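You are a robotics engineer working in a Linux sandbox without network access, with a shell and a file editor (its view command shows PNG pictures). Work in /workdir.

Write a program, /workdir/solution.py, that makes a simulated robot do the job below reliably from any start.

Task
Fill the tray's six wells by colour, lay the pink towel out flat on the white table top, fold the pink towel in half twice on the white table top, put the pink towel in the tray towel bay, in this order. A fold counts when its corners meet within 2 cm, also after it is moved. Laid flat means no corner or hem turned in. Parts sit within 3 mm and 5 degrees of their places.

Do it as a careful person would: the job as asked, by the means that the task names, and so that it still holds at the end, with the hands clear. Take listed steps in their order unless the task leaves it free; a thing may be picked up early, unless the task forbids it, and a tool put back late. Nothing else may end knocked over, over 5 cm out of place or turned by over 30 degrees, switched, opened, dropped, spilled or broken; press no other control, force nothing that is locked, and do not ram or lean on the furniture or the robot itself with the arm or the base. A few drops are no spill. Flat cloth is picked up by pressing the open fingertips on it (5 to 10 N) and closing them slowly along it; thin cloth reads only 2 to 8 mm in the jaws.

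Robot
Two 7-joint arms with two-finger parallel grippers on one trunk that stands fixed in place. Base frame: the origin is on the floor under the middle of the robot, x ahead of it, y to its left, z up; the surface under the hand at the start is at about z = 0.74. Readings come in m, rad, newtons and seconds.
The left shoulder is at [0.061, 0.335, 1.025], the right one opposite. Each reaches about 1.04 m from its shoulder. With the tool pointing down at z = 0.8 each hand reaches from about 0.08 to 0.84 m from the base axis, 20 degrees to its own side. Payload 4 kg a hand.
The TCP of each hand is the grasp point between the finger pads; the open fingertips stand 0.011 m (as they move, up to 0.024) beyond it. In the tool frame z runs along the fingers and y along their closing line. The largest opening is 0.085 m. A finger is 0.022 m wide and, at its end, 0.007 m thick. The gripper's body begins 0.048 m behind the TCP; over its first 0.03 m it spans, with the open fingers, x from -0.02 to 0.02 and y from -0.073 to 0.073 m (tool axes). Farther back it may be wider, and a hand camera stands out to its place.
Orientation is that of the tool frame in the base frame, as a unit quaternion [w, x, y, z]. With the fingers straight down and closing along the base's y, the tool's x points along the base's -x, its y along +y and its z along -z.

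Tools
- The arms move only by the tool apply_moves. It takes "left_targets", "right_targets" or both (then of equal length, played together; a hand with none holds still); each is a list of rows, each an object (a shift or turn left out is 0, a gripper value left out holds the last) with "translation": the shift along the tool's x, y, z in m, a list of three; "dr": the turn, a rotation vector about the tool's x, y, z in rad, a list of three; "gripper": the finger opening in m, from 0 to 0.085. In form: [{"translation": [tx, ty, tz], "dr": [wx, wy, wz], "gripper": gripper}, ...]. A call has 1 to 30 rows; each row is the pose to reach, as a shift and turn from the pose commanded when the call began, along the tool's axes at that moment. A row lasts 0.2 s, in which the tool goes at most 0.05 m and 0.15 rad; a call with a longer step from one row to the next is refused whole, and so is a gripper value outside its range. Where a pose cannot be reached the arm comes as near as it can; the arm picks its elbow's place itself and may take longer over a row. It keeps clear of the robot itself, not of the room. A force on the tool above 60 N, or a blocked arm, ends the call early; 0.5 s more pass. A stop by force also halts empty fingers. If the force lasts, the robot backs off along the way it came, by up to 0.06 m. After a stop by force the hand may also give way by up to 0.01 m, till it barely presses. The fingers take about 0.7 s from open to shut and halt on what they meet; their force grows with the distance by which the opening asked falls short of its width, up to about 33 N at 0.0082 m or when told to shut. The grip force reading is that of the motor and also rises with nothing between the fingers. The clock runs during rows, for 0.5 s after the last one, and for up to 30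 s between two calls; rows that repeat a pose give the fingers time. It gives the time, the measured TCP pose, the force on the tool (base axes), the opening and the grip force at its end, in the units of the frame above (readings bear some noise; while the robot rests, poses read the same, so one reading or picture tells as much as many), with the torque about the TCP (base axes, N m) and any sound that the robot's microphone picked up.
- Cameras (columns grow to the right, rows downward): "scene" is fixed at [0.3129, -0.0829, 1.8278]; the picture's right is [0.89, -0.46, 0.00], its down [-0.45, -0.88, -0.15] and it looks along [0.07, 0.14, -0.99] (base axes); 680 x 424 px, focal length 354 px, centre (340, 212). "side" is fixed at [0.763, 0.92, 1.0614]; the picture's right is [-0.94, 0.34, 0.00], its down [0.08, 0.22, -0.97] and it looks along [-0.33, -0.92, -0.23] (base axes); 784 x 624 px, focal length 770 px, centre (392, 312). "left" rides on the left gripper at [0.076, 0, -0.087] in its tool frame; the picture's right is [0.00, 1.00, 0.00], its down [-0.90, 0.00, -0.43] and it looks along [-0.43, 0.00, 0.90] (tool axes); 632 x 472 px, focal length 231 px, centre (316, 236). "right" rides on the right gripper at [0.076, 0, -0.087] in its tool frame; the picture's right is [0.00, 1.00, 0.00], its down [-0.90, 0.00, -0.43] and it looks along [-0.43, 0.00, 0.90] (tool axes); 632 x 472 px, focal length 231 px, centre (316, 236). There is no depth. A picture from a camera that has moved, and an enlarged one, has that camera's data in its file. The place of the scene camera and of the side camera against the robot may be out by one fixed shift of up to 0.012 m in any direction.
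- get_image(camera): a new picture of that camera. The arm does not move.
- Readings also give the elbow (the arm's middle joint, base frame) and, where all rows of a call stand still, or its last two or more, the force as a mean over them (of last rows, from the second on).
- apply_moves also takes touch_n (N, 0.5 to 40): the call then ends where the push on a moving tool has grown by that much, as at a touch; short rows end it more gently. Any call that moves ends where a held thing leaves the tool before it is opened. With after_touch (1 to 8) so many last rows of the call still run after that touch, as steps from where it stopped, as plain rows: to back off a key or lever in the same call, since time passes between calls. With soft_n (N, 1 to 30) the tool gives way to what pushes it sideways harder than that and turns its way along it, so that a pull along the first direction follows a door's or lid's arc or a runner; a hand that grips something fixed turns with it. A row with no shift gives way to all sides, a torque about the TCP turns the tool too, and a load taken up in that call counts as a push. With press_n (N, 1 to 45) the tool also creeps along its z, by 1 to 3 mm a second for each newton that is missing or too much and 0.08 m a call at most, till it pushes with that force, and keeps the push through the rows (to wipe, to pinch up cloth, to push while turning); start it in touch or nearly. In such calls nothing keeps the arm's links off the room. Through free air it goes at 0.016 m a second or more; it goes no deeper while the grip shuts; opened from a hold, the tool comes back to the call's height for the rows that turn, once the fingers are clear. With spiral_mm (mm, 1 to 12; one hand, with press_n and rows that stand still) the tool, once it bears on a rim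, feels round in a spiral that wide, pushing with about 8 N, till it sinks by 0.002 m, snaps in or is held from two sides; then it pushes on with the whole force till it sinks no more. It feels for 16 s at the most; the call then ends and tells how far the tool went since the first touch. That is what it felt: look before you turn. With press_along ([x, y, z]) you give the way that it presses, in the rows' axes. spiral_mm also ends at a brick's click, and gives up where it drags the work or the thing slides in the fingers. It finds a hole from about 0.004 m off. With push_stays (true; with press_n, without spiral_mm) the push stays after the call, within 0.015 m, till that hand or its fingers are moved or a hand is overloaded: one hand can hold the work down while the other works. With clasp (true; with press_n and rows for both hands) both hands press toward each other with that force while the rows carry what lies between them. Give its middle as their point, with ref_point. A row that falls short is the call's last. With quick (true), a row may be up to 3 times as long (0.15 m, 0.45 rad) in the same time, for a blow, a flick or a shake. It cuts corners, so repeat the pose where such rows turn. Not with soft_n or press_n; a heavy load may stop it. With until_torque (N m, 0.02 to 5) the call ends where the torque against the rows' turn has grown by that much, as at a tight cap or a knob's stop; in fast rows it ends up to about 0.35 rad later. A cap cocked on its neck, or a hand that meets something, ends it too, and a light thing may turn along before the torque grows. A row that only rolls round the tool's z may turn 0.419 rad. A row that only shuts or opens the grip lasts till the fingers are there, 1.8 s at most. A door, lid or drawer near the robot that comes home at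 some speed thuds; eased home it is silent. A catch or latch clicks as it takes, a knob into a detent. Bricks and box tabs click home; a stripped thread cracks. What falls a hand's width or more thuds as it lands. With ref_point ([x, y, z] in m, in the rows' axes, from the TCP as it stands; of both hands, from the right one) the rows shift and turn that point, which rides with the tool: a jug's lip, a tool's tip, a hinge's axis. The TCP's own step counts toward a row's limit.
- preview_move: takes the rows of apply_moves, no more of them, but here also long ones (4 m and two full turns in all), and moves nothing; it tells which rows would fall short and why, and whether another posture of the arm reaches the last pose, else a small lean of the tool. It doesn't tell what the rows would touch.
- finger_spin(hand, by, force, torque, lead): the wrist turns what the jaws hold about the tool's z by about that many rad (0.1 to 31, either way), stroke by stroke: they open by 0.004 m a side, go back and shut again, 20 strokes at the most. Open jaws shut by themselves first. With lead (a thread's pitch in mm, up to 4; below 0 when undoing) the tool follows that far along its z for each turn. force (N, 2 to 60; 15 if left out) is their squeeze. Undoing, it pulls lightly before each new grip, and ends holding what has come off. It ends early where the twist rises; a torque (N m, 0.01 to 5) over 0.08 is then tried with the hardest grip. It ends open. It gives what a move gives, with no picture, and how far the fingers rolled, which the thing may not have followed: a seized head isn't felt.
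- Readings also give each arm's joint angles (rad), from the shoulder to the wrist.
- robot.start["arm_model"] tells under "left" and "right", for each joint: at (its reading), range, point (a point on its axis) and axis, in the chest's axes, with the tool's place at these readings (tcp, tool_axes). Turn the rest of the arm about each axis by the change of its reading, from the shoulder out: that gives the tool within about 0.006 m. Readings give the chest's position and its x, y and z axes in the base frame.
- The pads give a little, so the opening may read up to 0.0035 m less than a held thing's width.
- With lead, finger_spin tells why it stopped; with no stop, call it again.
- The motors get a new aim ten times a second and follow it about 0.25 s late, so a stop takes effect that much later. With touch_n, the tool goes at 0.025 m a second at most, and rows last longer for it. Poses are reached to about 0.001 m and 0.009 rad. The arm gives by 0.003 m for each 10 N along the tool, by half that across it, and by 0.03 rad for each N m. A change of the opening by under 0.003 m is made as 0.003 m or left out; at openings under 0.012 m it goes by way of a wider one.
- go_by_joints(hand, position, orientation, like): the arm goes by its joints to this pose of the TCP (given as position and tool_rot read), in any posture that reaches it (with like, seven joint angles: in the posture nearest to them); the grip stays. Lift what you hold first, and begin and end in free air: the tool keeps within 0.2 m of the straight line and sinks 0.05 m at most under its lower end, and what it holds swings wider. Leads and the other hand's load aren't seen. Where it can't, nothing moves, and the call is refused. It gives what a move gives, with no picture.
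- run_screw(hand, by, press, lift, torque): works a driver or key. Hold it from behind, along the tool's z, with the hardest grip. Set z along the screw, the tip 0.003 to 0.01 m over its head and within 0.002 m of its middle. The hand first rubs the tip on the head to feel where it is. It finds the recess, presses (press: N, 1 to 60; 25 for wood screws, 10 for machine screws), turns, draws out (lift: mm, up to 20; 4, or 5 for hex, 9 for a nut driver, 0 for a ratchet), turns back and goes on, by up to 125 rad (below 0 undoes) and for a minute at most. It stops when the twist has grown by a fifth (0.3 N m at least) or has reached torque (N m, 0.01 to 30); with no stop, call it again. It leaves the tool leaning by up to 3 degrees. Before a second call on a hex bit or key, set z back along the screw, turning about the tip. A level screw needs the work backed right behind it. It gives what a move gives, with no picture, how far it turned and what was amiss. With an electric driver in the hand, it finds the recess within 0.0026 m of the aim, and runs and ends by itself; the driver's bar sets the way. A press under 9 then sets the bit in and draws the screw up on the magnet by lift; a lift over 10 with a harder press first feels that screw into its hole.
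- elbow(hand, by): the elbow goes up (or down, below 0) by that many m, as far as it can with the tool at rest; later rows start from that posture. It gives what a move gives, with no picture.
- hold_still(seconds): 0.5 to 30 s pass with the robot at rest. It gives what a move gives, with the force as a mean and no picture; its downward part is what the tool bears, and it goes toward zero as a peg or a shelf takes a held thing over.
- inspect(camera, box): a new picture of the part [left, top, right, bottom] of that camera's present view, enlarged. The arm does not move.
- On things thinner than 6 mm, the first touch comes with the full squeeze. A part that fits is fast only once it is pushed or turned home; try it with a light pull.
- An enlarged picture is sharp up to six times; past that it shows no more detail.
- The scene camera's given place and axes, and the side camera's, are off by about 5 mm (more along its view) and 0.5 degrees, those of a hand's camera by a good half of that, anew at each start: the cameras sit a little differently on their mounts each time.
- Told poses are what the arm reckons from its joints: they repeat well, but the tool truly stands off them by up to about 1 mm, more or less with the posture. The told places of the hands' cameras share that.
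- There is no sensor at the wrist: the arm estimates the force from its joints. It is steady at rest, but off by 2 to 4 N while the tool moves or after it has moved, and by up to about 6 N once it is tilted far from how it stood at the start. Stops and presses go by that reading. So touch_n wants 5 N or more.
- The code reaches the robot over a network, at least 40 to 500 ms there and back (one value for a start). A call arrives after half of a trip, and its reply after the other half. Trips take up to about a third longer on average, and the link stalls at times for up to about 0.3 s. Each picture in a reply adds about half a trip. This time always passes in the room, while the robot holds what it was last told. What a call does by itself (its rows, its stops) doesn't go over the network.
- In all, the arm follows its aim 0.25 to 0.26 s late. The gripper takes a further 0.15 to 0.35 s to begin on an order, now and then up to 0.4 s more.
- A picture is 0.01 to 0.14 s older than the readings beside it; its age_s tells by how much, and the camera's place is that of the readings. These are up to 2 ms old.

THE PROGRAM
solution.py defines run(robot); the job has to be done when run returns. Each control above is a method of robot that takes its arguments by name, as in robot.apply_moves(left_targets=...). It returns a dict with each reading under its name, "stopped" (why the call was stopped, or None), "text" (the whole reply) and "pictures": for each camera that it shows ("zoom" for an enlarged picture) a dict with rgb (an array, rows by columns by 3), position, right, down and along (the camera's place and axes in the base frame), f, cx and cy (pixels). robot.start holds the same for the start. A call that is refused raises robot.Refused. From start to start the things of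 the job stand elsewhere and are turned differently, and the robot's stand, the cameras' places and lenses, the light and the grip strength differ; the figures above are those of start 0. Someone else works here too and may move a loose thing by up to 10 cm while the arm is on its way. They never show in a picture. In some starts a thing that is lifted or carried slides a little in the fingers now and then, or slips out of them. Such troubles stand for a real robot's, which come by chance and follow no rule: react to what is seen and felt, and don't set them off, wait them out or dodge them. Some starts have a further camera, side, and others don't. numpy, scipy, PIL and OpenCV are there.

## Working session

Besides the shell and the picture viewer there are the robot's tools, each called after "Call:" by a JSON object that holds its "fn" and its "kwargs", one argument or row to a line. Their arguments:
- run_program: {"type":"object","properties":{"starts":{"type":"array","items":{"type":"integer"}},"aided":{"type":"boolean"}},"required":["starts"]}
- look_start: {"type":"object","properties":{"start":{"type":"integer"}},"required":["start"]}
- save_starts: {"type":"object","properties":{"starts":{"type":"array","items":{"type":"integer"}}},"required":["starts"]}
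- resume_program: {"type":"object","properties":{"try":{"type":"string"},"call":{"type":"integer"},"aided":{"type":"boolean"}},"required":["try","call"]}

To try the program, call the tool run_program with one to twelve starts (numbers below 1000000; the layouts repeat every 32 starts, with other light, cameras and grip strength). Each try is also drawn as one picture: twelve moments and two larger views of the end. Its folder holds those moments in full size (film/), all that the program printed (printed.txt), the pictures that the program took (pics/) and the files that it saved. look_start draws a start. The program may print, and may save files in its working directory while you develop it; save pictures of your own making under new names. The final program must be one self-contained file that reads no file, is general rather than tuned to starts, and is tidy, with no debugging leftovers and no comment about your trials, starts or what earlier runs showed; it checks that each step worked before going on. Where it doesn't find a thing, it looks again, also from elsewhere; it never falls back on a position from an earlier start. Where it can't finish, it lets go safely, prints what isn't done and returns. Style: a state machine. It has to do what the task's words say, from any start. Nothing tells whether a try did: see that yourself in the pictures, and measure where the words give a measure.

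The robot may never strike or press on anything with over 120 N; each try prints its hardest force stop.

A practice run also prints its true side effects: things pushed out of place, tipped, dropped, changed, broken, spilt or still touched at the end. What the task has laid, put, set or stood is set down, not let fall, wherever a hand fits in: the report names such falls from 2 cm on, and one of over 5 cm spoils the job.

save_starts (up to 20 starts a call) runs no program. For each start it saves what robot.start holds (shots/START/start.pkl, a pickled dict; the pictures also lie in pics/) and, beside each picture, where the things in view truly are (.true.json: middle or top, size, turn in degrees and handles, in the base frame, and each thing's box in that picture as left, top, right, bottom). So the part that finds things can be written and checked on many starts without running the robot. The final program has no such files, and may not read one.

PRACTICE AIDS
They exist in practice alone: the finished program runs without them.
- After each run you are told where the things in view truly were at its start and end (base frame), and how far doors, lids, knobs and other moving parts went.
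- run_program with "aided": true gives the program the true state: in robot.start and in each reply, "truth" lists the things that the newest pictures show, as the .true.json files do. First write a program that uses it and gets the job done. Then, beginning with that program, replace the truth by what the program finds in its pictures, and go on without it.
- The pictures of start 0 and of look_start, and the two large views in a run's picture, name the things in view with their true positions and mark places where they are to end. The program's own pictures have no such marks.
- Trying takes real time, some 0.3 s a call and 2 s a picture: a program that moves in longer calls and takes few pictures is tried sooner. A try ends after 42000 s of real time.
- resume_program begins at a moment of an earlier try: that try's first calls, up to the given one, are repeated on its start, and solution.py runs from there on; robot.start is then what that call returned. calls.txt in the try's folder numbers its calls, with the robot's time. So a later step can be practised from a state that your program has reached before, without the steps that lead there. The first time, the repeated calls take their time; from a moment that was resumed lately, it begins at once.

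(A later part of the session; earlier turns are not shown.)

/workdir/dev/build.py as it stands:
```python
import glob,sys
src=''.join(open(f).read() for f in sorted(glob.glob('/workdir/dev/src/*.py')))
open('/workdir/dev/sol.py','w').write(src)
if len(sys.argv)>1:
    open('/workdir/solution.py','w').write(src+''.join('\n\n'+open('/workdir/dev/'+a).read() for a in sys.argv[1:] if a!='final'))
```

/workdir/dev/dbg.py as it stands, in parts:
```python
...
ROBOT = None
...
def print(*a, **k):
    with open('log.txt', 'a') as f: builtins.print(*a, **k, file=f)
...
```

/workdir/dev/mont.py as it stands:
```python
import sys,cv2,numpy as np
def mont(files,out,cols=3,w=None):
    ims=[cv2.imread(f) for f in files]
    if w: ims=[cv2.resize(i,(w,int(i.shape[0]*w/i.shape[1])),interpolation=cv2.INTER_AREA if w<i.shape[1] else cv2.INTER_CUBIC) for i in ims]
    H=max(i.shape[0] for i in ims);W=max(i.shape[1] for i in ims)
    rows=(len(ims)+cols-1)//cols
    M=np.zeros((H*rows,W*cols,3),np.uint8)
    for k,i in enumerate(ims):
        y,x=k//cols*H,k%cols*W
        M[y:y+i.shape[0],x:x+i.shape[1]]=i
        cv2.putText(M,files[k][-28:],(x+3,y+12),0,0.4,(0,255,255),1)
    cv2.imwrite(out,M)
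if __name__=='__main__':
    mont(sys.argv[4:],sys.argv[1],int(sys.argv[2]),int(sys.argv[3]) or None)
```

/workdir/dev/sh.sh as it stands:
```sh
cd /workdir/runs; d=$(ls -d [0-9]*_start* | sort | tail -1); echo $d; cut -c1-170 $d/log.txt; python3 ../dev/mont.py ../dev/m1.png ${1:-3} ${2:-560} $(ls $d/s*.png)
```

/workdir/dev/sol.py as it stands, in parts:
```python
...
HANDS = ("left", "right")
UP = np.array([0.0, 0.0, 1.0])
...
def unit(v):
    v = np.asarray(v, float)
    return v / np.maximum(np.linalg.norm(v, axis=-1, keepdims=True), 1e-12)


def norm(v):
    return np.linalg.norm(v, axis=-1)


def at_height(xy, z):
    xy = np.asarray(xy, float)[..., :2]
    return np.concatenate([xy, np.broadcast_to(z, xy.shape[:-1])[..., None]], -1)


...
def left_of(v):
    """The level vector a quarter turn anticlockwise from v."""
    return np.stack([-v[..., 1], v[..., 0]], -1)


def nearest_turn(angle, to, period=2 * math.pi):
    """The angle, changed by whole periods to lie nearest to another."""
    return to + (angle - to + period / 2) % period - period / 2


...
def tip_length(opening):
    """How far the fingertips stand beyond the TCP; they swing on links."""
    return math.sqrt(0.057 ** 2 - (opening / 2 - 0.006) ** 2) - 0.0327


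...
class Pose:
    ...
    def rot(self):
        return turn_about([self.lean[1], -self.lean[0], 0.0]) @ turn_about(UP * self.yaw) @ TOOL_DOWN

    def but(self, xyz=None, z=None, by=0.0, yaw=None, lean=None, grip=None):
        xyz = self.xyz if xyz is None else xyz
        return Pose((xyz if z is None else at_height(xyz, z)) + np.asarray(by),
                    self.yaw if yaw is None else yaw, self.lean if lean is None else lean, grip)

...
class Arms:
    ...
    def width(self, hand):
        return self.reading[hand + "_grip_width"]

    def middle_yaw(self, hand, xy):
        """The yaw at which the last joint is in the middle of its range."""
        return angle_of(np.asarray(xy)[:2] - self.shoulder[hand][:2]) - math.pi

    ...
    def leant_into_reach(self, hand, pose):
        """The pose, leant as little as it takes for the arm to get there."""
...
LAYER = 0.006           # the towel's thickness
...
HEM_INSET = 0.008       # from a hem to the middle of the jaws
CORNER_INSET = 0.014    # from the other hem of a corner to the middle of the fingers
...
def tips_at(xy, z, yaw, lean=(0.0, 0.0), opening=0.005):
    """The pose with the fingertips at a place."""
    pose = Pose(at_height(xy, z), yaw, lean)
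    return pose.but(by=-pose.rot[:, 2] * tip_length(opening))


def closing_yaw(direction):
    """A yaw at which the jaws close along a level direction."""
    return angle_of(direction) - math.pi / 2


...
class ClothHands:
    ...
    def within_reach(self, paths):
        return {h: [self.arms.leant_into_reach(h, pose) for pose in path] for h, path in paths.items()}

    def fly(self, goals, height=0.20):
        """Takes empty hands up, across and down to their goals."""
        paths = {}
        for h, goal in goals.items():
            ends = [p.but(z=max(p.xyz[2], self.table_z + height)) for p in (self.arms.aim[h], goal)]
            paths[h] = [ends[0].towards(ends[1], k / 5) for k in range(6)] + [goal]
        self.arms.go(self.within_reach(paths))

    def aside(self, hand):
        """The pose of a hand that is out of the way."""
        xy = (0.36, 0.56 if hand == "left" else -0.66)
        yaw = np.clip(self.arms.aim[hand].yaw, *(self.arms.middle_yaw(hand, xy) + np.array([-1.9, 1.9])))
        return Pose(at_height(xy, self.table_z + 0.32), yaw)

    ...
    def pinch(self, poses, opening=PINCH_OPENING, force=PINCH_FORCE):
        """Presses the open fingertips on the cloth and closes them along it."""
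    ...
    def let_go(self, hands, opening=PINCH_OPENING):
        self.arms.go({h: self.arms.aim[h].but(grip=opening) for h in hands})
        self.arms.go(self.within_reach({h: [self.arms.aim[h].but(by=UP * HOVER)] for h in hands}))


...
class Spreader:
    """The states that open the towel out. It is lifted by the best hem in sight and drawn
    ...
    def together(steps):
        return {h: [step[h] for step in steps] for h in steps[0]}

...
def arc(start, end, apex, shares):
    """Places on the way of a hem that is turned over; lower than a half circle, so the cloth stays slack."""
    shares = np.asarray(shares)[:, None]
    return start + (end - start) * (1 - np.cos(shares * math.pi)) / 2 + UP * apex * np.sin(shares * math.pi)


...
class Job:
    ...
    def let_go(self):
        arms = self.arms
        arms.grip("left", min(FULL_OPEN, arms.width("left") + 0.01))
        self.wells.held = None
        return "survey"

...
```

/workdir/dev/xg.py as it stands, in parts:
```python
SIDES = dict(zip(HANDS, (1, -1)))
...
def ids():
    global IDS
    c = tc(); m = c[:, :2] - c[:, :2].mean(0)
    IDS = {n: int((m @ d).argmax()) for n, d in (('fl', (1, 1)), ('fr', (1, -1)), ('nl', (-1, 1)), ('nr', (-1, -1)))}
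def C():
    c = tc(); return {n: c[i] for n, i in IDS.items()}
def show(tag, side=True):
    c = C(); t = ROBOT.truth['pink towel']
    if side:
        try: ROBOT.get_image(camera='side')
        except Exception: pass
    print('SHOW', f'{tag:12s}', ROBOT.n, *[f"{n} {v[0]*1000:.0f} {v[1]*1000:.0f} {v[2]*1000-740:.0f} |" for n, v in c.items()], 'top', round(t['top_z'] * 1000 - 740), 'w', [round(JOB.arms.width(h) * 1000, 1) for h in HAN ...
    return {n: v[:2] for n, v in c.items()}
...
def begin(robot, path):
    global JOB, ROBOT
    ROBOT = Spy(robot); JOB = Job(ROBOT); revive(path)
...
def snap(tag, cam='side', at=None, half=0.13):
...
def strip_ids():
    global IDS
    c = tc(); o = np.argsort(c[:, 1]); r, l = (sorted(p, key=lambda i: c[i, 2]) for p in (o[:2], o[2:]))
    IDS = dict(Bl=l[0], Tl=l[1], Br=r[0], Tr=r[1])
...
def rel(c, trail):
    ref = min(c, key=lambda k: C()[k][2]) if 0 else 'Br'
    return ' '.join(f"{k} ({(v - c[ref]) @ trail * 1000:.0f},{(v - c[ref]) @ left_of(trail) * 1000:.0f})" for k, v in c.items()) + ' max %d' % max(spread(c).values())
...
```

View /workdir/dev/m1.png

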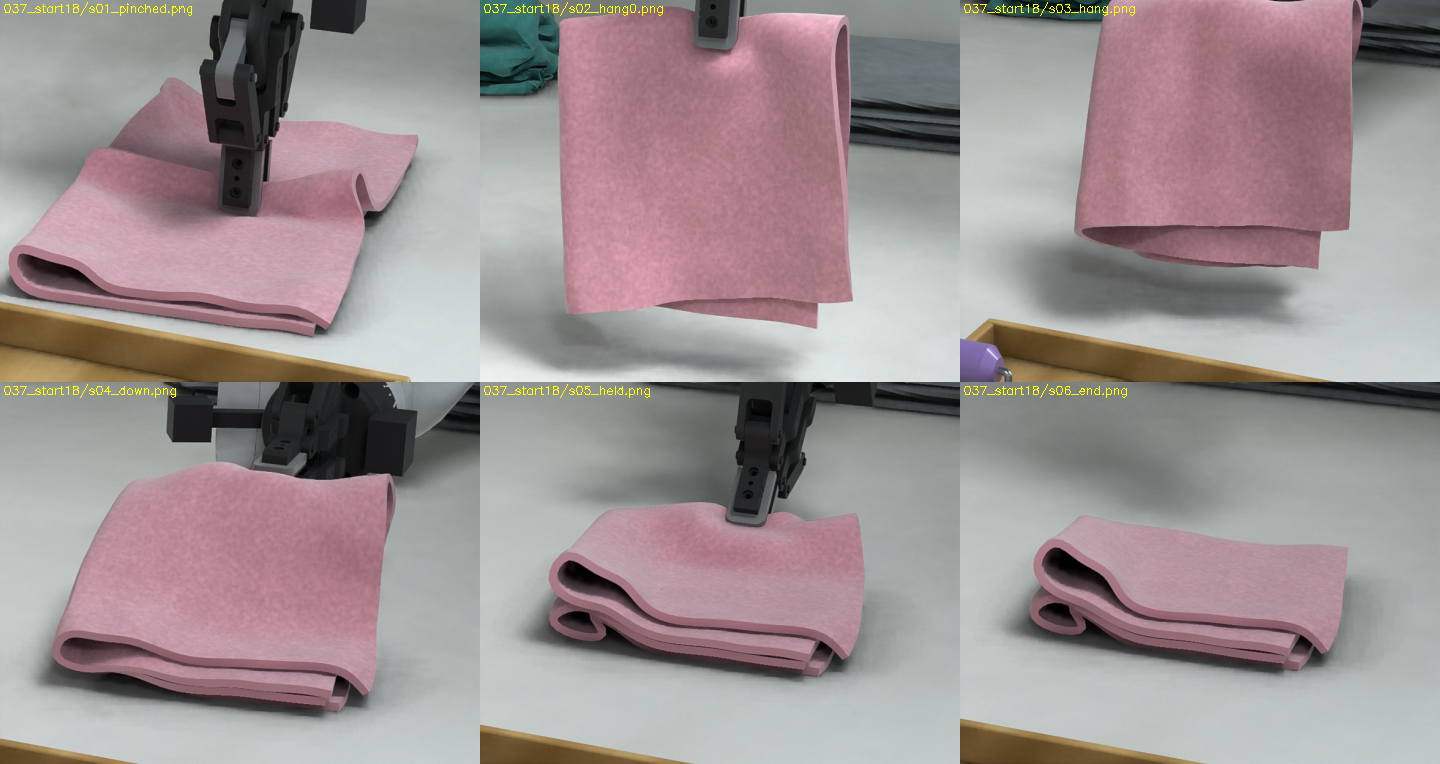

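```bash
cd /workdir/dev; cat >> xg.py <<'E'
def hanglay(spots, yaws, trail, d0, phis, report, lean_end=0.85, zend=0.028, z0=LAYER, opening=0.04, force=7):
    cloth, arms, tz = JOB.cloth, JOB.arms, 0.74
    cloth.pinch({h: arms.leant_into_reach(h, tips_at(spots[h], tz + z0, yaws[h], opening=opening)) for h in spots}, opening, force)
    def at(d, z, ln): return {h: tips_at(spots[h] + (d0 + d) * trail, tz + z, yaws[h], ln * trail) for h in spots}
    def go(*steps, **k): arms.go(Spreader.together(steps), **k)
    arms.go(cloth.within_reach(Spreader.together([at(-d0, 0.1, 0), at(-d0, 0.18, 0)])))
    for n, phi in enumerate(phis):
        if n: go(at(0.06, 0.11, lean_end), at(0.14, 0.18, lean_end))
        go(at(0.17, 0.18, phi), rest=4)
        c = C(); print('   hang z', {k: round(v[2] * 1000 - 740) for k, v in c.items()}, end='')
        go(at(0.16, 0.14, phi), at(0.09, 0.10, phi), at(0.06, 0.085, phi), at(0.02, 0.05, (phi + lean_end) / 2), at(0, zend, lean_end), speed=0.12)
        print(' phi', phi, report({k: v[:2] for k, v in C().items()}), [round(arms.width(h) * 1000, 1) for h in spots])
    arms.go({h: arms.aim[h].but(grip=0.026, by=UP * 0.004) for h in spots})
    arms.go(cloth.within_reach({h: [arms.aim[h].but(by=-0.03 * arms.aim[h].rot[:, 2]), at(-0.03, 0.14, 0.3)[h]] for h in spots}))
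    c = show('folded', False); print('   ', report(c)); snap('end')
    return c
def hang1(phis, x_end=0.58, side=0.04, **k):
    c = show('flat', False)
    far, near = {'left': c['fl'], 'right': c['fr']}, {'left': c['nl'], 'right': c['nr']}
    to_left = unit(far["left"] - far["right"] + near["left"] - near["right"]); to_far = -left_of(to_left)
    middle = sum(c.values()) / 4
    spots = {h: (far[h] + near[h]) / 2 - s * side * to_left for h, s in SIDES.items()}
    yaws = {h: nearest_turn(closing_yaw(to_far), JOB.arms.middle_yaw(h, middle), math.pi) for h in HANDS}
    def report(c): return ' '.join(f"{s}: over {(c['f' + s] - c['n' + s]) @ to_far * 1000:.0f} s {(c['f' + s] - c['n' + s]) @ to_left * 1000:.0f}" for s in 'lr')
    return hanglay(spots, yaws, to_far, x_end - middle[0], phis, report, **k)
def hang2b(phis, hand='right', side=0.045, d0=-0.1, offset=0.0, opening=0.044, **k):
    c = show('strip', False)
    left, right = (c['Bl'] + c['Tl']) / 2, (c['Br'] + c['Tr']) / 2
    to_left = unit(left - right); middle = np.array(ROBOT.truth['pink towel']['centre'][:2])
    to_roll = left_of(to_left) * np.sign((middle - left) @ left_of(to_left))
    trail = to_left if hand == 'right' else -to_left
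    start = (left + right) / 2 + side * to_roll + offset * trail
    other = HANDS[hand == 'left']
    JOB.cloth.fly({other: JOB.cloth.aside(other)})
    yaw = nearest_turn(closing_yaw(to_left), JOB.arms.middle_yaw(hand, start), math.pi)
    return hanglay({hand: start}, {hand: yaw}, trail, d0, phis, lambda c: rel(c, trail), z0=2 * LAYER, opening=opening, **k)
E
cat > e31.py <<'E'
def run(robot):
    import glob
    begin(robot, glob.glob('/workdir/runs/030_start18/k05*')[0]); ids()
    hang1([0.6, 1.0, 1.3, 1.57, 1.0, 1.3])
    strip_ids()
    hang2b([0.6, 0.9, 1.2, 1.5, 0.9, 1.2])
E
python3 build.py dbg.py xg.py e31.py
```

```text
(no output)
```

Call:
{"fn": "resume_program", "kwargs": {
  "try": "030_start18",
  "call": 219,
  "aided": true
}}

```text
start 18: the program ran to its end; ended at 427 s after 84 calls; force stops 0; side effects: none; picture: runs/038_start18/film.png
truly, at the start (base frame, m): green mask cup middle [0.57, 0.319, 0.763], turned -73.0 degrees; orange scrub pot middle [0.599, 0.221, 0.765], turned -73.0 degrees; blue toner flask middle [0.617, 0.027, 0.783], turned -94.0 degrees; black charcoal tub middle [0.512, 0.017, 0.766], turned 38.0 degrees; red balm stick middle [0.565, 0.097, 0.771], turned 84.0 degrees; purple face roller middle [0.81, 0.39, 0.796], turned 39.0 degrees; pink towel middle [0.79, 0.198, 0.759], its own corners [[0.803, 0.211, 0.743], [0.9, 0.153, 0.748], [0.688, 0.125, 0.743], [0.773, 0.325, 0.744]], 36% lying open; white table top top [0.608, -0.256, 0.74], turned 90.0 degrees; tray towel bay top [0.39, 0.225, 0.745], turned 90.0 degrees; roller holder middle [0.648, 0.393, 0.753], turned -90.0 degrees; facial tray middle [0.39, 0.269, 0.752], turned -90.0 degrees
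truly, at the end (base frame, m): green mask cup middle [0.463, 0.373, 0.768], turned -74.0 degrees; orange scrub pot middle [0.402, 0.392, 0.77], turned -44.0 degrees; blue toner flask middle [0.36, 0.35, 0.788], turned -93.0 degrees; black charcoal tub middle [0.305, 0.366, 0.771], turned 68.0 degrees; red balm stick middle [0.341, 0.398, 0.776], turned 144.0 degrees; purple face roller middle [0.411, 0.344, 0.801], turned 0.0 degrees; pink towel middle [0.658, -0.111, 0.754], its own corners [[0.748, -0.058, 0.743], [0.726, -0.042, 0.749], [0.737, -0.038, 0.759], [0.743, -0.049, 0.765]], 27% lying open; white table top top [0.608, -0.256, 0.74], turned 90.0 degrees; tray towel bay top [0.39, 0.224, 0.745], turned 90.0 degrees; facial tray middle [0.39, 0.268, 0.752], turned -90.0 degrees
```

```bash
bash /workdir/dev/sh.sh 3 480
```

```text
038_start18
SHOW flat         2 fl 644 74 6 | fr 649 -237 9 | nl 331 64 3 | nr 339 -253 7 | top 10 w [40.4, 40.0]
[ 302.6] pinched {'left': 0.0048, 'right': 0.0044}
   hang z {'fl': 37, 'fr': 39, 'nl': 38, 'nr': 38} phi 0.6 l: over 8 s 4 r: over 6 s -2 [4.4, 4.0]
   hang z {'fl': 40, 'fr': 41, 'nl': 38, 'nr': 37} phi 1.0 l: over 9 s 2 r: over 9 s -0 [4.4, 4.0]
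   hang z {'fl': 43, 'fr': 44, 'nl': 41, 'nr': 38} phi 1.3 l: over 9 s 2 r: over 10 s -1 [4.0, 4.0]
   hang z {'fl': 46, 'fr': 46, 'nl': 41, 'nr': 38} phi 1.57 l: over 9 s 1 r: over 11 s -1 [3.6, 4.0]
   hang z {'fl': 40, 'fr': 41, 'nl': 38, 'nr': 33} phi 1.0 l: over 10 s -0 r: over 8 s -4 [3.6, 4.0]
   hang z {'fl': 44, 'fr': 42, 'nl': 40, 'nr': 35} phi 1.3 l: over 10 s 1 r: over 7 s -3 [3.6, 4.0]
SHOW folded       40 fl 723 72 16 | fr 722 -245 12 | nl 713 71 7 | nr 714 -242 3 | top 25 w [25.6, 26.0]
    l: over 10 s 1 r: over 8 s -3
SHOW strip        44 Bl 713 71 7 | Tl 723 72 16 | Br 714 -242 3 | Tr 722 -245 12 | top 25 w [25.6, 26.0]
[ 377.8] pinched {'right': 0.0088}
   hang z {'Bl': 39, 'Tl': 49, 'Br': 35, 'Tr': 47} phi 0.6 Bl (8,1) Tl (7,-7) Br (0,0) Tr (-20,-23) max 37 [7.6]
   hang z {'Bl': 38, 'Tl': 51, 'Br': 32, 'Tr': 42} phi 0.9 Bl (8,-3) Tl (8,-10) Br (0,0) Tr (-16,-26) max 33 [7.6]
   hang z {'Bl': 43, 'Tl': 57, 'Br': 34, 'Tr': 42} phi 1.2 Bl (6,-6) Tl (-1,-12) Br (0,0) Tr (-19,-29) max 35 [6.8]
   hang z {'Bl': 46, 'Tl': 65, 'Br': 36, 'Tr': 38} phi 1.5 Bl (3,-9) Tl (-10,-14) Br (0,0) Tr (-17,-23) max 29 [6.0]
   hang z {'Bl': 38, 'Tl': 54, 'Br': 29, 'Tr': 38} phi 0.9 Bl (6,-12) Tl (-4,-19) Br (0,0) Tr (-19,-23) max 30 [6.0]
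   hang z {'Bl': 43, 'Tl': 63, 'Br': 32, 'Tr': 38} phi 1.2 Bl (4,-11) Tl (-7,-17) Br (0,0) Tr (-16,-22) max 27 [5.6]
SHOW folded       82 Bl 737 -38 19 | Tl 743 -49 25 | Br 726 -42 9 | Tr 748 -58 3 | top 46 w [25.6, 26.4]
    Bl (4,-11) Tl (-7,-17) Br (0,0) Tr (-16,-22) max 27
```

```bash
cd /workdir/dev
cat >> xg.py <<'E'
def rep1(c):
    a = unit(c['Bl'] - c['Br']); o = -left_of(a)
    return ' '.join(f"{s}: over {(c['T' + s] - c['B' + s]) @ o * 1000:.0f} s {(c['T' + s] - c['B' + s]) @ a * 1000:.0f}" for s in 'lr')
def rolltube(z, by, back=0.135, side=0.05, hands=HANDS, opening=0.03):
    cloth, arms = JOB.cloth, JOB.arms
    c = {k: v[:2] for k, v in C().items()}
    a = unit(c['Bl'] - c['Br']); o = -left_of(a)
    P = {}
    for h in hands:
        xy = c['B' + h[0]] - back * o - SIDES[h] * side * a
        yaw = nearest_turn(closing_yaw(a), arms.middle_yaw(h, xy), math.pi)
        P[h] = tips_at(xy, 0.74 + z, yaw, opening=opening)
    cloth.fly({h: p.but(by=UP * 0.04, grip=opening) for h, p in P.items()}, 0.1)
    arms.go(P, speed=0.1)
    print('  down', rep1(show('down', False)))
    arms.go({h: p.but(by=at_height(-by * o, 0.0)) for h, p in P.items()}, speed=0.04)
    print('  rolled', z, by, rep1(show('rolled', False))); snap('rolled', half=0.17)
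    arms.go({h: arms.aim[h].but(by=UP * 0.04) for h in P}, speed=0.1)
    c = show('up', False); print('  up', rep1(c))
    return c
E
cat > e31.py <<'E'
def run(robot):
    import glob
    begin(robot, glob.glob('/workdir/runs/030_start18/k05*')[0]); strip_ids()
    print(rep1(show('strip'))); snap('strip', half=0.17)
    rolltube(0.018, 0.02, back=0.12)
    rolltube(0.015, 0.02, back=0.125)
    rolltube(0.012, 0.02, back=0.13)
E
python3 build.py dbg.py xg.py e31.py
```

```text
(no output)
```

Call:
{"fn": "resume_program", "kwargs": {
  "try": "038_start18",
  "call": 259,
  "aided": true
}}

```text
start 18: the program ran to its end; ended at 388 s after 35 calls; force stops 0; side effects: none; picture: runs/039_start18/film.png
truly, at the start (base frame, m): green mask cup middle [0.57, 0.319, 0.763], turned -73.0 degrees; orange scrub pot middle [0.599, 0.221, 0.765], turned -73.0 degrees; blue toner flask middle [0.617, 0.027, 0.783], turned -94.0 degrees; black charcoal tub middle [0.512, 0.017, 0.766], turned 38.0 degrees; red balm stick middle [0.565, 0.097, 0.771], turned 84.0 degrees; purple face roller middle [0.81, 0.39, 0.796], turned 39.0 degrees; pink towel middle [0.79, 0.198, 0.759], its own corners [[0.803, 0.211, 0.743], [0.9, 0.153, 0.748], [0.688, 0.125, 0.743], [0.773, 0.325, 0.744]], 36% lying open; white table top top [0.608, -0.256, 0.74], turned 90.0 degrees; tray towel bay top [0.39, 0.225, 0.745], turned 90.0 degrees; roller holder middle [0.648, 0.393, 0.753], turned -90.0 degrees; facial tray middle [0.39, 0.269, 0.752], turned -90.0 degrees
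truly, at the end (base frame, m): green mask cup middle [0.463, 0.373, 0.768], turned -74.0 degrees; orange scrub pot middle [0.402, 0.392, 0.77], turned -44.0 degrees; blue toner flask middle [0.36, 0.35, 0.788], turned -93.0 degrees; black charcoal tub middle [0.305, 0.366, 0.771], turned 68.0 degrees; red balm stick middle [0.341, 0.398, 0.776], turned 144.0 degrees; purple face roller middle [0.411, 0.344, 0.801], turned 0.0 degrees; pink towel middle [0.635, -0.088, 0.747], its own corners [[0.698, -0.25, 0.753], [0.698, -0.247, 0.743], [0.713, 0.067, 0.747], [0.721, 0.065, 0.755]], 51% lying open; white table top top [0.608, -0.256, 0.74], turned 90.0 degrees; tray towel bay top [0.39, 0.224, 0.745], turned 90.0 degrees; facial tray middle [0.39, 0.268, 0.752], turned -90.0 degrees; roller holder middle [0.648, 0.393, 0.753], turned -90.0 degrees
```

```bash
bash /workdir/dev/sh.sh 2 600
```

```text
039_start18
SHOW strip        3 Bl 713 71 7 | Tl 723 72 16 | Br 714 -242 3 | Tr 722 -245 12 | top 25 w [25.6, 26.0]
l: over 10 s 1 r: over 8 s -3
SHOW down         9 Bl 713 71 7 | Tl 723 72 16 | Br 714 -242 3 | Tr 722 -245 12 | top 25 w [29.6, 30.0]
  down l: over 10 s 1 r: over 8 s -3
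SHOW rolled       11 Bl 713 71 7 | Tl 723 71 16 | Br 713 -243 3 | Tr 718 -245 13 | top 19 w [29.6, 30.0]
  rolled 0.018 0.02 l: over 10 s 0 r: over 5 s -2
SHOW up           15 Bl 713 71 7 | Tl 723 70 16 | Br 711 -244 3 | Tr 715 -247 13 | top 21 w [29.6, 30.0]
  up l: over 10 s -1 r: over 4 s -3
SHOW down         19 Bl 713 71 7 | Tl 723 70 16 | Br 711 -244 3 | Tr 715 -247 13 | top 20 w [29.6, 30.0]
  down l: over 10 s -1 r: over 4 s -3
SHOW rolled       21 Bl 713 70 7 | Tl 722 69 15 | Br 708 -244 3 | Tr 709 -247 13 | top 17 w [29.6, 30.0]
  rolled 0.015 0.02 l: over 9 s -1 r: over 1 s -3
SHOW up           25 Bl 713 70 7 | Tl 722 68 15 | Br 707 -244 3 | Tr 709 -247 13 | top 18 w [29.6, 30.0]
  up l: over 9 s -2 r: over 2 s -3
SHOW down         29 Bl 713 70 7 | Tl 722 68 15 | Br 707 -244 3 | Tr 709 -247 13 | top 17 w [29.6, 30.0]
  down l: over 9 s -2 r: over 2 s -3
SHOW rolled       31 Bl 713 68 7 | Tl 720 66 15 | Br 700 -246 3 | Tr 700 -249 13 | top 16 w [29.6, 30.0]
  rolled 0.012 0.02 l: over 7 s -2 r: over 0 s -3
SHOW up           35 Bl 713 67 7 | Tl 721 65 15 | Br 698 -247 3 | Tr 698 -250 13 | top 17 w [29.6, 30.0]
  up l: over 8 s -2 r: over 0 s -3
```

View /workdir/dev/m1.png

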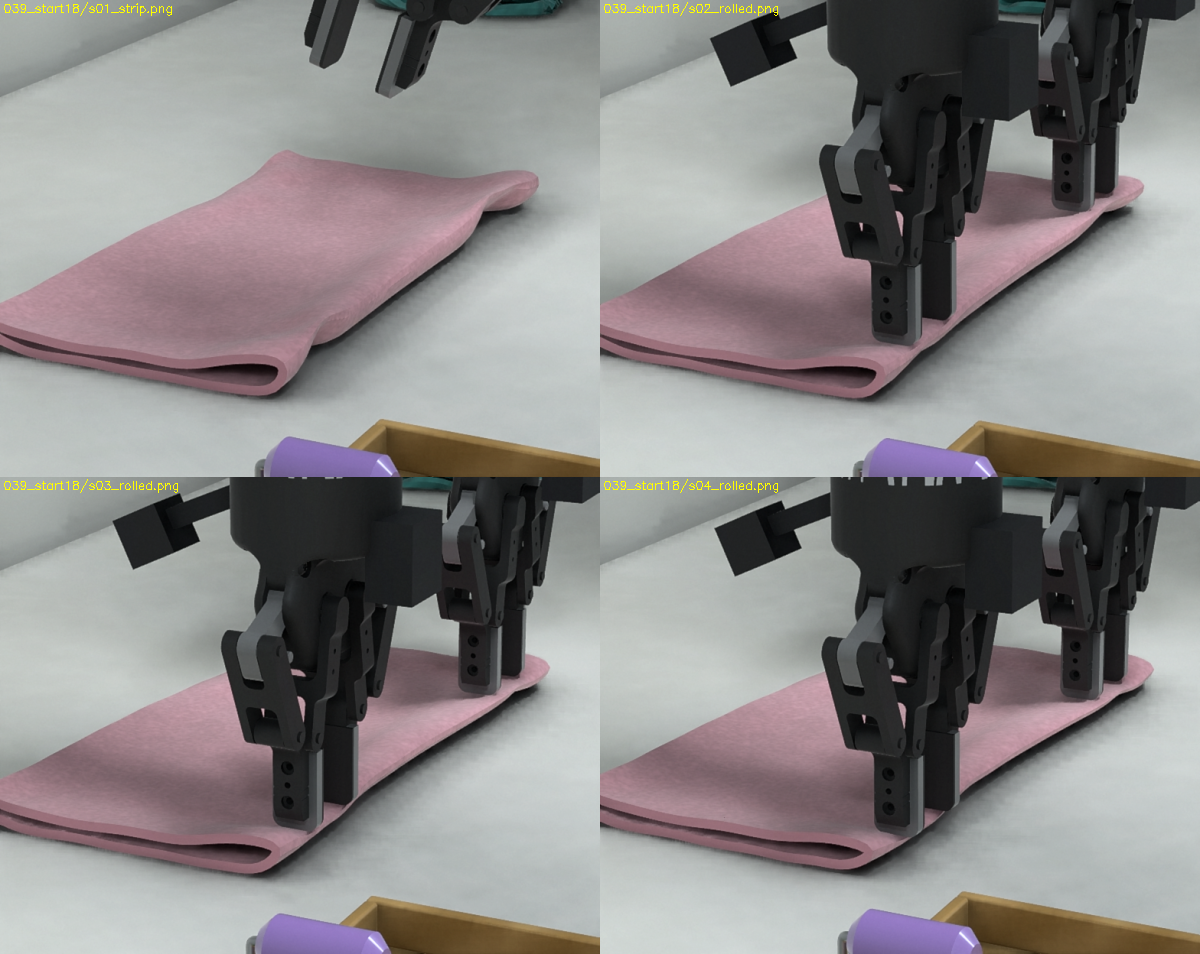

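```bash
cd /workdir/dev
cat >> xg.py <<'E'
def tuck1(over=(-0.0, -0.0), s=0.0, x_o=0.60, landing=0.02, zend=0.018, lean=0.0):
    cloth, arms, tz = JOB.cloth, JOB.arms, 0.74
    c = show('flat', False)
    far, near = {'left': c['fl'], 'right': c['fr']}, {'left': c['nl'], 'right': c['nr']}
    to_left = unit(far["left"] - far["right"]); to_far = -left_of(to_left)
    spots = {h: far[h] - HEM_INSET * to_far - side * CORNER_INSET * to_left for h, side in SIDES.items()}
    yaws = {h: nearest_turn(closing_yaw(to_far), arms.middle_yaw(h, sum(c.values()) / 4), math.pi) for h in HANDS}
    cloth.pinch({h: arms.leant_into_reach(h, tips_at(spots[h], tz + LAYER, yaws[h], opening=0.04)) for h in HANDS})
    show('pinched', False)
    d0 = x_o - (far['left'][0] + far['right'][0]) / 2
    def at(u, z): return {h: tips_at(spots[h] + (d0 - u) * to_far, tz + z, yaws[h]) for h in HANDS}
    def go(*steps, **k): arms.go(cloth.within_reach(Spreader.together(steps)), **k)
    go(at(d0, 0.1), at(0.03, 0.25), at(0.03, 0.32), at(-0.04, 0.32), rest=2); show('hang', False)
    go(at(-0.02, 0.27), at(0.07, 0.20), at(0.18, 0.135), speed=0.2)
    go(at(0.15, 0.125), rest=1)
    c = show('half', False); snap('half', half=0.2)
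    under = {'left': c['nl'], 'right': c['nr']}
    a = unit(under['left'] - under['right']); o = -left_of(a)
    width = norm(spots['left'] - spots['right'])
    mid = (under['left'] + under['right']) / 2 + s * a
    ends = {h: at_height(mid + side * width / 2 * a + (ov - landing) * o, tz + zend) for (h, side), ov in zip(SIDES.items(), over)}
    paths = {}
    for h in HANDS:
        top = arms.aim[h].xyz + arms.aim[h].rot[:, 2] * tip_length(0.005); end = ends[h]
        paths[h] = [tips_at(p[:2], p[2], yaws[h], -min(1, k / 5) * lean * o) for k, p in enumerate(arc(at_height(2 * top - end, end[2]), end, top[2] - end[2], np.arange(7, 13) / 12), 1)]
    arms.go(cloth.within_reach(paths), speed=0.2)
    def report(c): return ' '.join(f"{k}: over {(c['f' + k] - c['n' + k]) @ o * 1000:.0f} s {(c['f' + k] - c['n' + k]) @ a * 1000:.0f}" for k in 'lr')
    print('   ', report(show('held', False))); snap('held', half=0.2)
    cloth.let_go(HANDS)
    c = show('folded', False); print('RESULT1', over, s, report(c)); snap('folded', half=0.2)
def tuck2(hand='right', inset=0.030, side=0.055, opening=0.044, landing=0.035, zend=0.03, shift=0.0, lean=0.0):
    cloth, arms, tz = JOB.cloth, JOB.arms, 0.74
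    c = show('strip', False)
    left, right = (c['Bl'] + c['Tl']) / 2, (c['Br'] + c['Tr']) / 2
    to_left = unit(left - right); middle = np.array(ROBOT.truth['pink towel']['centre'][:2])
    to_roll = left_of(to_left) * np.sign((middle - left) @ left_of(to_left))
    start = right + inset * to_left + side * to_roll
    other = HANDS[hand == 'left']
    cloth.fly({other: cloth.aside(other)})
    yaw = nearest_turn(closing_yaw(to_left), arms.middle_yaw(hand, start), math.pi)
    cloth.pinch({hand: arms.leant_into_reach(hand, tips_at(start, tz + 2 * LAYER, yaw, opening=opening))}, opening)
    show('pinched', False)
    def at(u, z): return tips_at(start + (u - inset + shift) * to_left, tz + z, yaw)
    def go(*steps, **k): arms.go(cloth.within_reach({hand: list(steps)}), **k)
    go(at(0.06, 0.1), at(0.06, 0.25), at(0.03, 0.31), at(-0.04, 0.31), rest=2); show('hang', False); snap('hang', at=at_height(right, 0.9), half=0.25)
    go(at(-0.02, 0.255), at(0.07, 0.19), at(0.18, 0.13), speed=0.2)
    go(at(0.15, 0.12), rest=1)
    c = show('half', False); snap('half')
    stack = (c['Bl'] + c['Tl']) / 2
    end = at_height(stack + side * to_roll + landing * to_left, tz + zend)
    top = arms.aim[hand].xyz + arms.aim[hand].rot[:, 2] * tip_length(0.005)
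    arms.go({hand: [tips_at(p[:2], p[2], yaw, min(1, k / 5) * lean * to_left) for k, p in enumerate(arc(at_height(2 * top - end, end[2]), end, top[2] - end[2], np.arange(7, 13) / 12), 1)]}, speed=0.2)
    print('   ', rel(show('held', False), -to_left)); snap('held')
    cloth.let_go([hand], opening)
    c = show('folded', False); print('RESULT2', rel(c, -to_left)); snap('end')
E
cat > e31.py <<'E'
def run(robot):
    import glob
    begin(robot, glob.glob('/workdir/runs/030_start18/k05*')[0]); ids()
    tuck1(over=(-0.008, -0.008))
    strip_ids()
    tuck2()
E
python3 build.py dbg.py xg.py e31.py
```

```text
(no output)
```

Call:
{"fn": "resume_program", "kwargs": {
  "try": "030_start18",
  "call": 219,
  "aided": true
}}

```text
start 18: the program ran to its end; ended at 347 s after 52 calls; force stops 0; side effects: none; picture: runs/040_start18/film.png
truly, at the start (base frame, m): green mask cup middle [0.57, 0.319, 0.763], turned -73.0 degrees; orange scrub pot middle [0.599, 0.221, 0.765], turned -73.0 degrees; blue toner flask middle [0.617, 0.027, 0.783], turned -94.0 degrees; black charcoal tub middle [0.512, 0.017, 0.766], turned 38.0 degrees; red balm stick middle [0.565, 0.097, 0.771], turned 84.0 degrees; purple face roller middle [0.81, 0.39, 0.796], turned 39.0 degrees; pink towel middle [0.79, 0.198, 0.759], its own corners [[0.803, 0.211, 0.743], [0.9, 0.153, 0.748], [0.688, 0.125, 0.743], [0.773, 0.325, 0.744]], 36% lying open; white table top top [0.608, -0.256, 0.74], turned 90.0 degrees; tray towel bay top [0.39, 0.225, 0.745], turned 90.0 degrees; roller holder middle [0.648, 0.393, 0.753], turned -90.0 degrees; facial tray middle [0.39, 0.269, 0.752], turned -90.0 degrees
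truly, at the end (base frame, m): green mask cup middle [0.463, 0.373, 0.768], turned -74.0 degrees; orange scrub pot middle [0.402, 0.392, 0.77], turned -44.0 degrees; blue toner flask middle [0.36, 0.35, 0.788], turned -93.0 degrees; black charcoal tub middle [0.305, 0.366, 0.771], turned 68.0 degrees; red balm stick middle [0.341, 0.398, 0.776], turned 144.0 degrees; purple face roller middle [0.411, 0.344, 0.801], turned 0.0 degrees; pink towel middle [0.565, -0.188, 0.756], its own corners [[0.639, -0.254, 0.789], [0.633, -0.243, 0.754], [0.632, -0.271, 0.743], [0.637, -0.255, 0.743]], 26% lying open; white table top top [0.608, -0.256, 0.74], turned 90.0 degrees; tray towel bay top [0.39, 0.224, 0.745], turned 90.0 degrees; facial tray middle [0.39, 0.268, 0.752], turned -90.0 degrees
```

```bash
bash /workdir/dev/sh.sh 4 450
```

```text
040_start18
SHOW flat         2 fl 644 74 6 | fr 649 -237 9 | nl 331 64 3 | nr 339 -253 7 | top 10 w [40.4, 40.0]
[ 303.0] pinched {'left': 0.0027, 'right': 0.004}
SHOW pinched      9 fl 637 65 17 | fr 643 -232 15 | nl 345 63 3 | nr 359 -254 7 | top 18 w [2.7, 4.0]
SHOW hang         11 fl 631 69 327 | fr 636 -233 328 | nl 617 54 12 | nr 580 -257 39 | top 329 w [2.4, 4.0]
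SHOW half         14 fl 441 63 137 | fr 446 -235 137 | nl 640 51 12 | nr 627 -262 3 | top 137 w [2.4, 3.6]
SHOW held         18 fl 612 43 31 | fr 601 -254 31 | nl 640 54 11 | nr 627 -262 3 | top 31 w [2.4, 3.6]
    l: over -28 s -12 r: over -26 s 7
SHOW folded       23 fl 644 45 14 | fr 620 -257 30 | nl 640 54 10 | nr 627 -262 3 | top 33 w [40.4, 39.6]
RESULT1 (-0.008, -0.008) 0.0 l: over 4 s -9 r: over -7 s 5
SHOW strip        27 Bl 640 54 10 | Tl 644 45 14 | Br 627 -262 3 | Tr 620 -257 30 | top 33 w [40.4, 39.6]
[ 333.8] pinched {'right': 0.01}
SHOW pinched      34 Bl 642 44 10 | Tl 646 36 14 | Br 623 -253 3 | Tr 623 -258 17 | top 29 w [40.4, 10.0]
SHOW hang         36 Bl 625 -272 34 | Tl 626 -268 42 | Br 616 -320 289 | Tr 618 -328 314 | top 326 w [40.4, 9.6]
SHOW half         41 Bl 632 -271 3 | Tl 637 -255 3 | Br 630 -125 102 | Tr 631 -135 128 | top 140 w [40.4, 9.6]
SHOW held         45 Bl 632 -271 3 | Tl 637 -255 3 | Br 633 -243 14 | Tr 635 -253 36 | top 50 w [40.4, 9.6]
    Bl (28,1) Tl (12,5) Br (0,0) Tr (10,3) max 28
SHOW folded       50 Bl 632 -271 3 | Tl 637 -255 3 | Br 633 -243 14 | Tr 639 -254 49 | top 52 w [40.4, 44.4]
RESULT2 Bl (28,1) Tl (12,5) Br (0,0) Tr (11,7) max 28
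```

View /workdir/dev/m1.png

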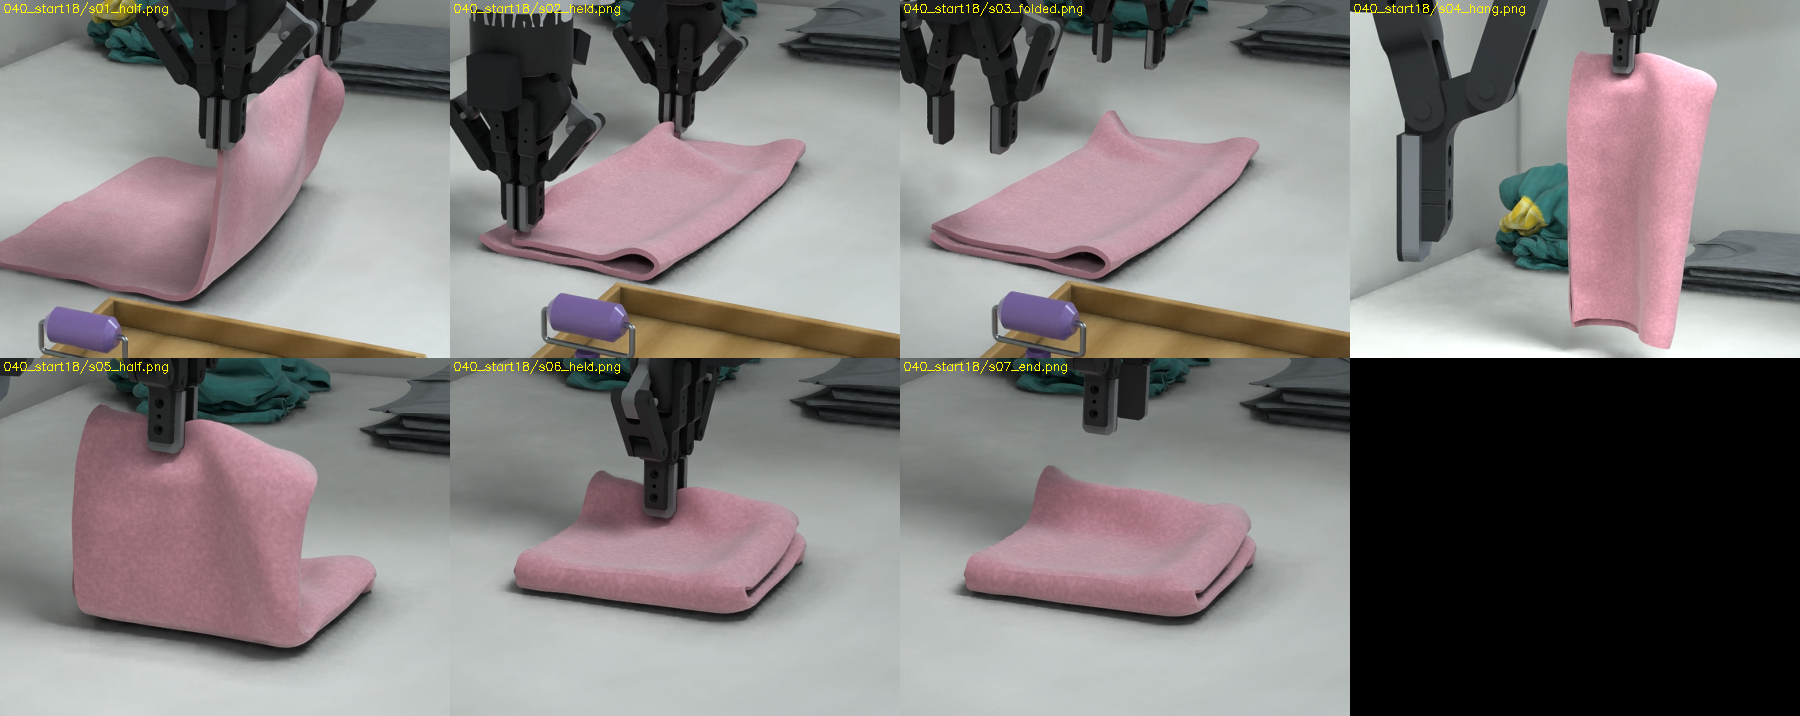

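```bash
cd /workdir/dev
cat >> xg.py <<'E'
def turn2(hand='right', inset=0.010, side=0.055, opening=0.040, landing=0.045, zend=0.035, shift=0.0, lean=0.9, force=7, wide=0.03):
    cloth, arms, tz = JOB.cloth, JOB.arms, 0.74
    c = show('strip', False); print('   ', rep1(c))
    left, right = (c['Bl'] + c['Tl']) / 2, (c['Br'] + c['Tr']) / 2
    to_left = unit(left - right); middle = np.array(ROBOT.truth['pink towel']['centre'][:2])
    to_roll = left_of(to_left) * np.sign((middle - left) @ left_of(to_left))
    start = left - inset * to_left + side * to_roll
    other = HANDS[hand == 'left']
    cloth.fly({other: cloth.aside(other)})
    yaw = nearest_turn(closing_yaw(to_left), arms.middle_yaw(hand, start), math.pi)
    cloth.pinch({hand: arms.leant_into_reach(hand, tips_at(start, tz + 2 * LAYER, yaw, opening=opening))}, opening, force)
    show('pinched', False)
    def at(u, z): return tips_at(right + side * to_roll + (u + shift) * to_left, tz + z, yaw)
    def go(*steps, **k): arms.go(cloth.within_reach({hand: list(steps)}), **k)
    go(at(0.24, 0.1), at(0.12, 0.25), at(0.04, 0.32), at(-0.04, 0.32), rest=2); show('hang', False)
    go(at(-0.02, 0.27), at(0.07, 0.20), at(0.18, 0.135), speed=0.2)
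    go(at(0.15, 0.125), rest=1)
    c = show('half', False); snap('half')
    stack = (c['Br'] + c['Tr']) / 2
    end = at_height(stack + side * to_roll + landing * to_left, tz + zend)
    top = arms.aim[hand].xyz + arms.aim[hand].rot[:, 2] * tip_length(0.005)
    arms.go({hand: [tips_at(p[:2], p[2], yaw, min(1, k / 5) * lean * to_left) for k, p in enumerate(arc(at_height(2 * top - end, end[2]), end, top[2] - end[2], np.arange(7, 13) / 12), 1)]}, speed=0.2)
    print('   ', rel(show('held', False), -to_left)); snap('held')
    arms.go({hand: arms.aim[hand].but(by=UP * 0.004, grip=wide)})
    now = arms.aim[hand]
    arms.go({hand: [now.but(by=-0.05 * now.rot[:, 2]), tips_at(end[:2] - 0.1 * to_left, tz + 0.18, yaw)]})
    c = show('folded', False); print('RESULT2', rel(c, -to_left)); snap('end')
E
cat > e31.py <<'E'
def run(robot):
    import glob
    begin(robot, glob.glob('/workdir/runs/030_start18/k05*')[0]); strip_ids()
    turn2()
E
python3 build.py dbg.py xg.py e31.py
```

```text
(no output)
```

Call:
{"fn": "resume_program", "kwargs": {
  "try": "038_start18",
  "call": 259,
  "aided": true
}}

```text
start 18: the program ran to its end; ended at 394 s after 24 calls; force stops 0; side effects: none; picture: runs/041_start18/film.png
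truly, at the start (base frame, m): green mask cup middle [0.57, 0.319, 0.763], turned -73.0 degrees; orange scrub pot middle [0.599, 0.221, 0.765], turned -73.0 degrees; blue toner flask middle [0.617, 0.027, 0.783], turned -94.0 degrees; black charcoal tub middle [0.512, 0.017, 0.766], turned 38.0 degrees; red balm stick middle [0.565, 0.097, 0.771], turned 84.0 degrees; purple face roller middle [0.81, 0.39, 0.796], turned 39.0 degrees; pink towel middle [0.79, 0.198, 0.759], its own corners [[0.803, 0.211, 0.743], [0.9, 0.153, 0.748], [0.688, 0.125, 0.743], [0.773, 0.325, 0.744]], 36% lying open; white table top top [0.608, -0.256, 0.74], turned 90.0 degrees; tray towel bay top [0.39, 0.225, 0.745], turned 90.0 degrees; roller holder middle [0.648, 0.393, 0.753], turned -90.0 degrees; facial tray middle [0.39, 0.269, 0.752], turned -90.0 degrees
truly, at the end (base frame, m): green mask cup middle [0.463, 0.373, 0.768], turned -74.0 degrees; orange scrub pot middle [0.402, 0.392, 0.77], turned -44.0 degrees; blue toner flask middle [0.36, 0.35, 0.788], turned -93.0 degrees; black charcoal tub middle [0.305, 0.366, 0.771], turned 68.0 degrees; red balm stick middle [0.341, 0.398, 0.776], turned 144.0 degrees; purple face roller middle [0.411, 0.344, 0.801], turned 0.0 degrees; pink towel middle [0.659, -0.191, 0.757], its own corners [[0.725, -0.161, 0.743], [0.659, -0.232, 0.743], [0.698, -0.199, 0.764], [0.699, -0.187, 0.772]], 35% lying open; white table top top [0.608, -0.256, 0.74], turned 90.0 degrees; tray towel bay top [0.39, 0.224, 0.745], turned 90.0 degrees; facial tray middle [0.39, 0.268, 0.752], turned -90.0 degrees
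```

```bash
bash /workdir/dev/sh.sh 3 450
```

```text
041_start18
SHOW strip        2 Bl 713 71 7 | Tl 723 72 16 | Br 714 -242 3 | Tr 722 -245 12 | top 25 w [25.6, 26.0]
    l: over 10 s 1 r: over 8 s -3
[ 377.7] pinched {'right': 0.0044}
SHOW pinched      8 Bl 714 90 10 | Tl 704 81 37 | Br 720 -225 3 | Tr 728 -228 12 | top 39 w [25.6, 4.4]
SHOW hang         10 Bl 672 -291 99 | Tl 699 -263 345 | Br 660 -234 3 | Tr 730 -194 50 | top 345 w [25.6, 4.4]
SHOW half         13 Bl 698 -199 24 | Tl 702 -73 151 | Br 659 -233 3 | Tr 725 -161 3 | top 151 w [25.6, 4.4]
SHOW held         17 Bl 698 -198 25 | Tl 673 -161 72 | Br 659 -232 3 | Tr 725 -161 3 | top 72 w [25.6, 4.4]
    Bl (-34,39) Tl (-71,14) Br (0,0) Tr (-71,66) max 97
SHOW folded       22 Bl 698 -199 24 | Tl 699 -187 32 | Br 659 -232 3 | Tr 725 -161 3 | top 55 w [25.6, 30.4]
RESULT2 Bl (-33,39) Tl (-45,40) Br (0,0) Tr (-71,66) max 97
```

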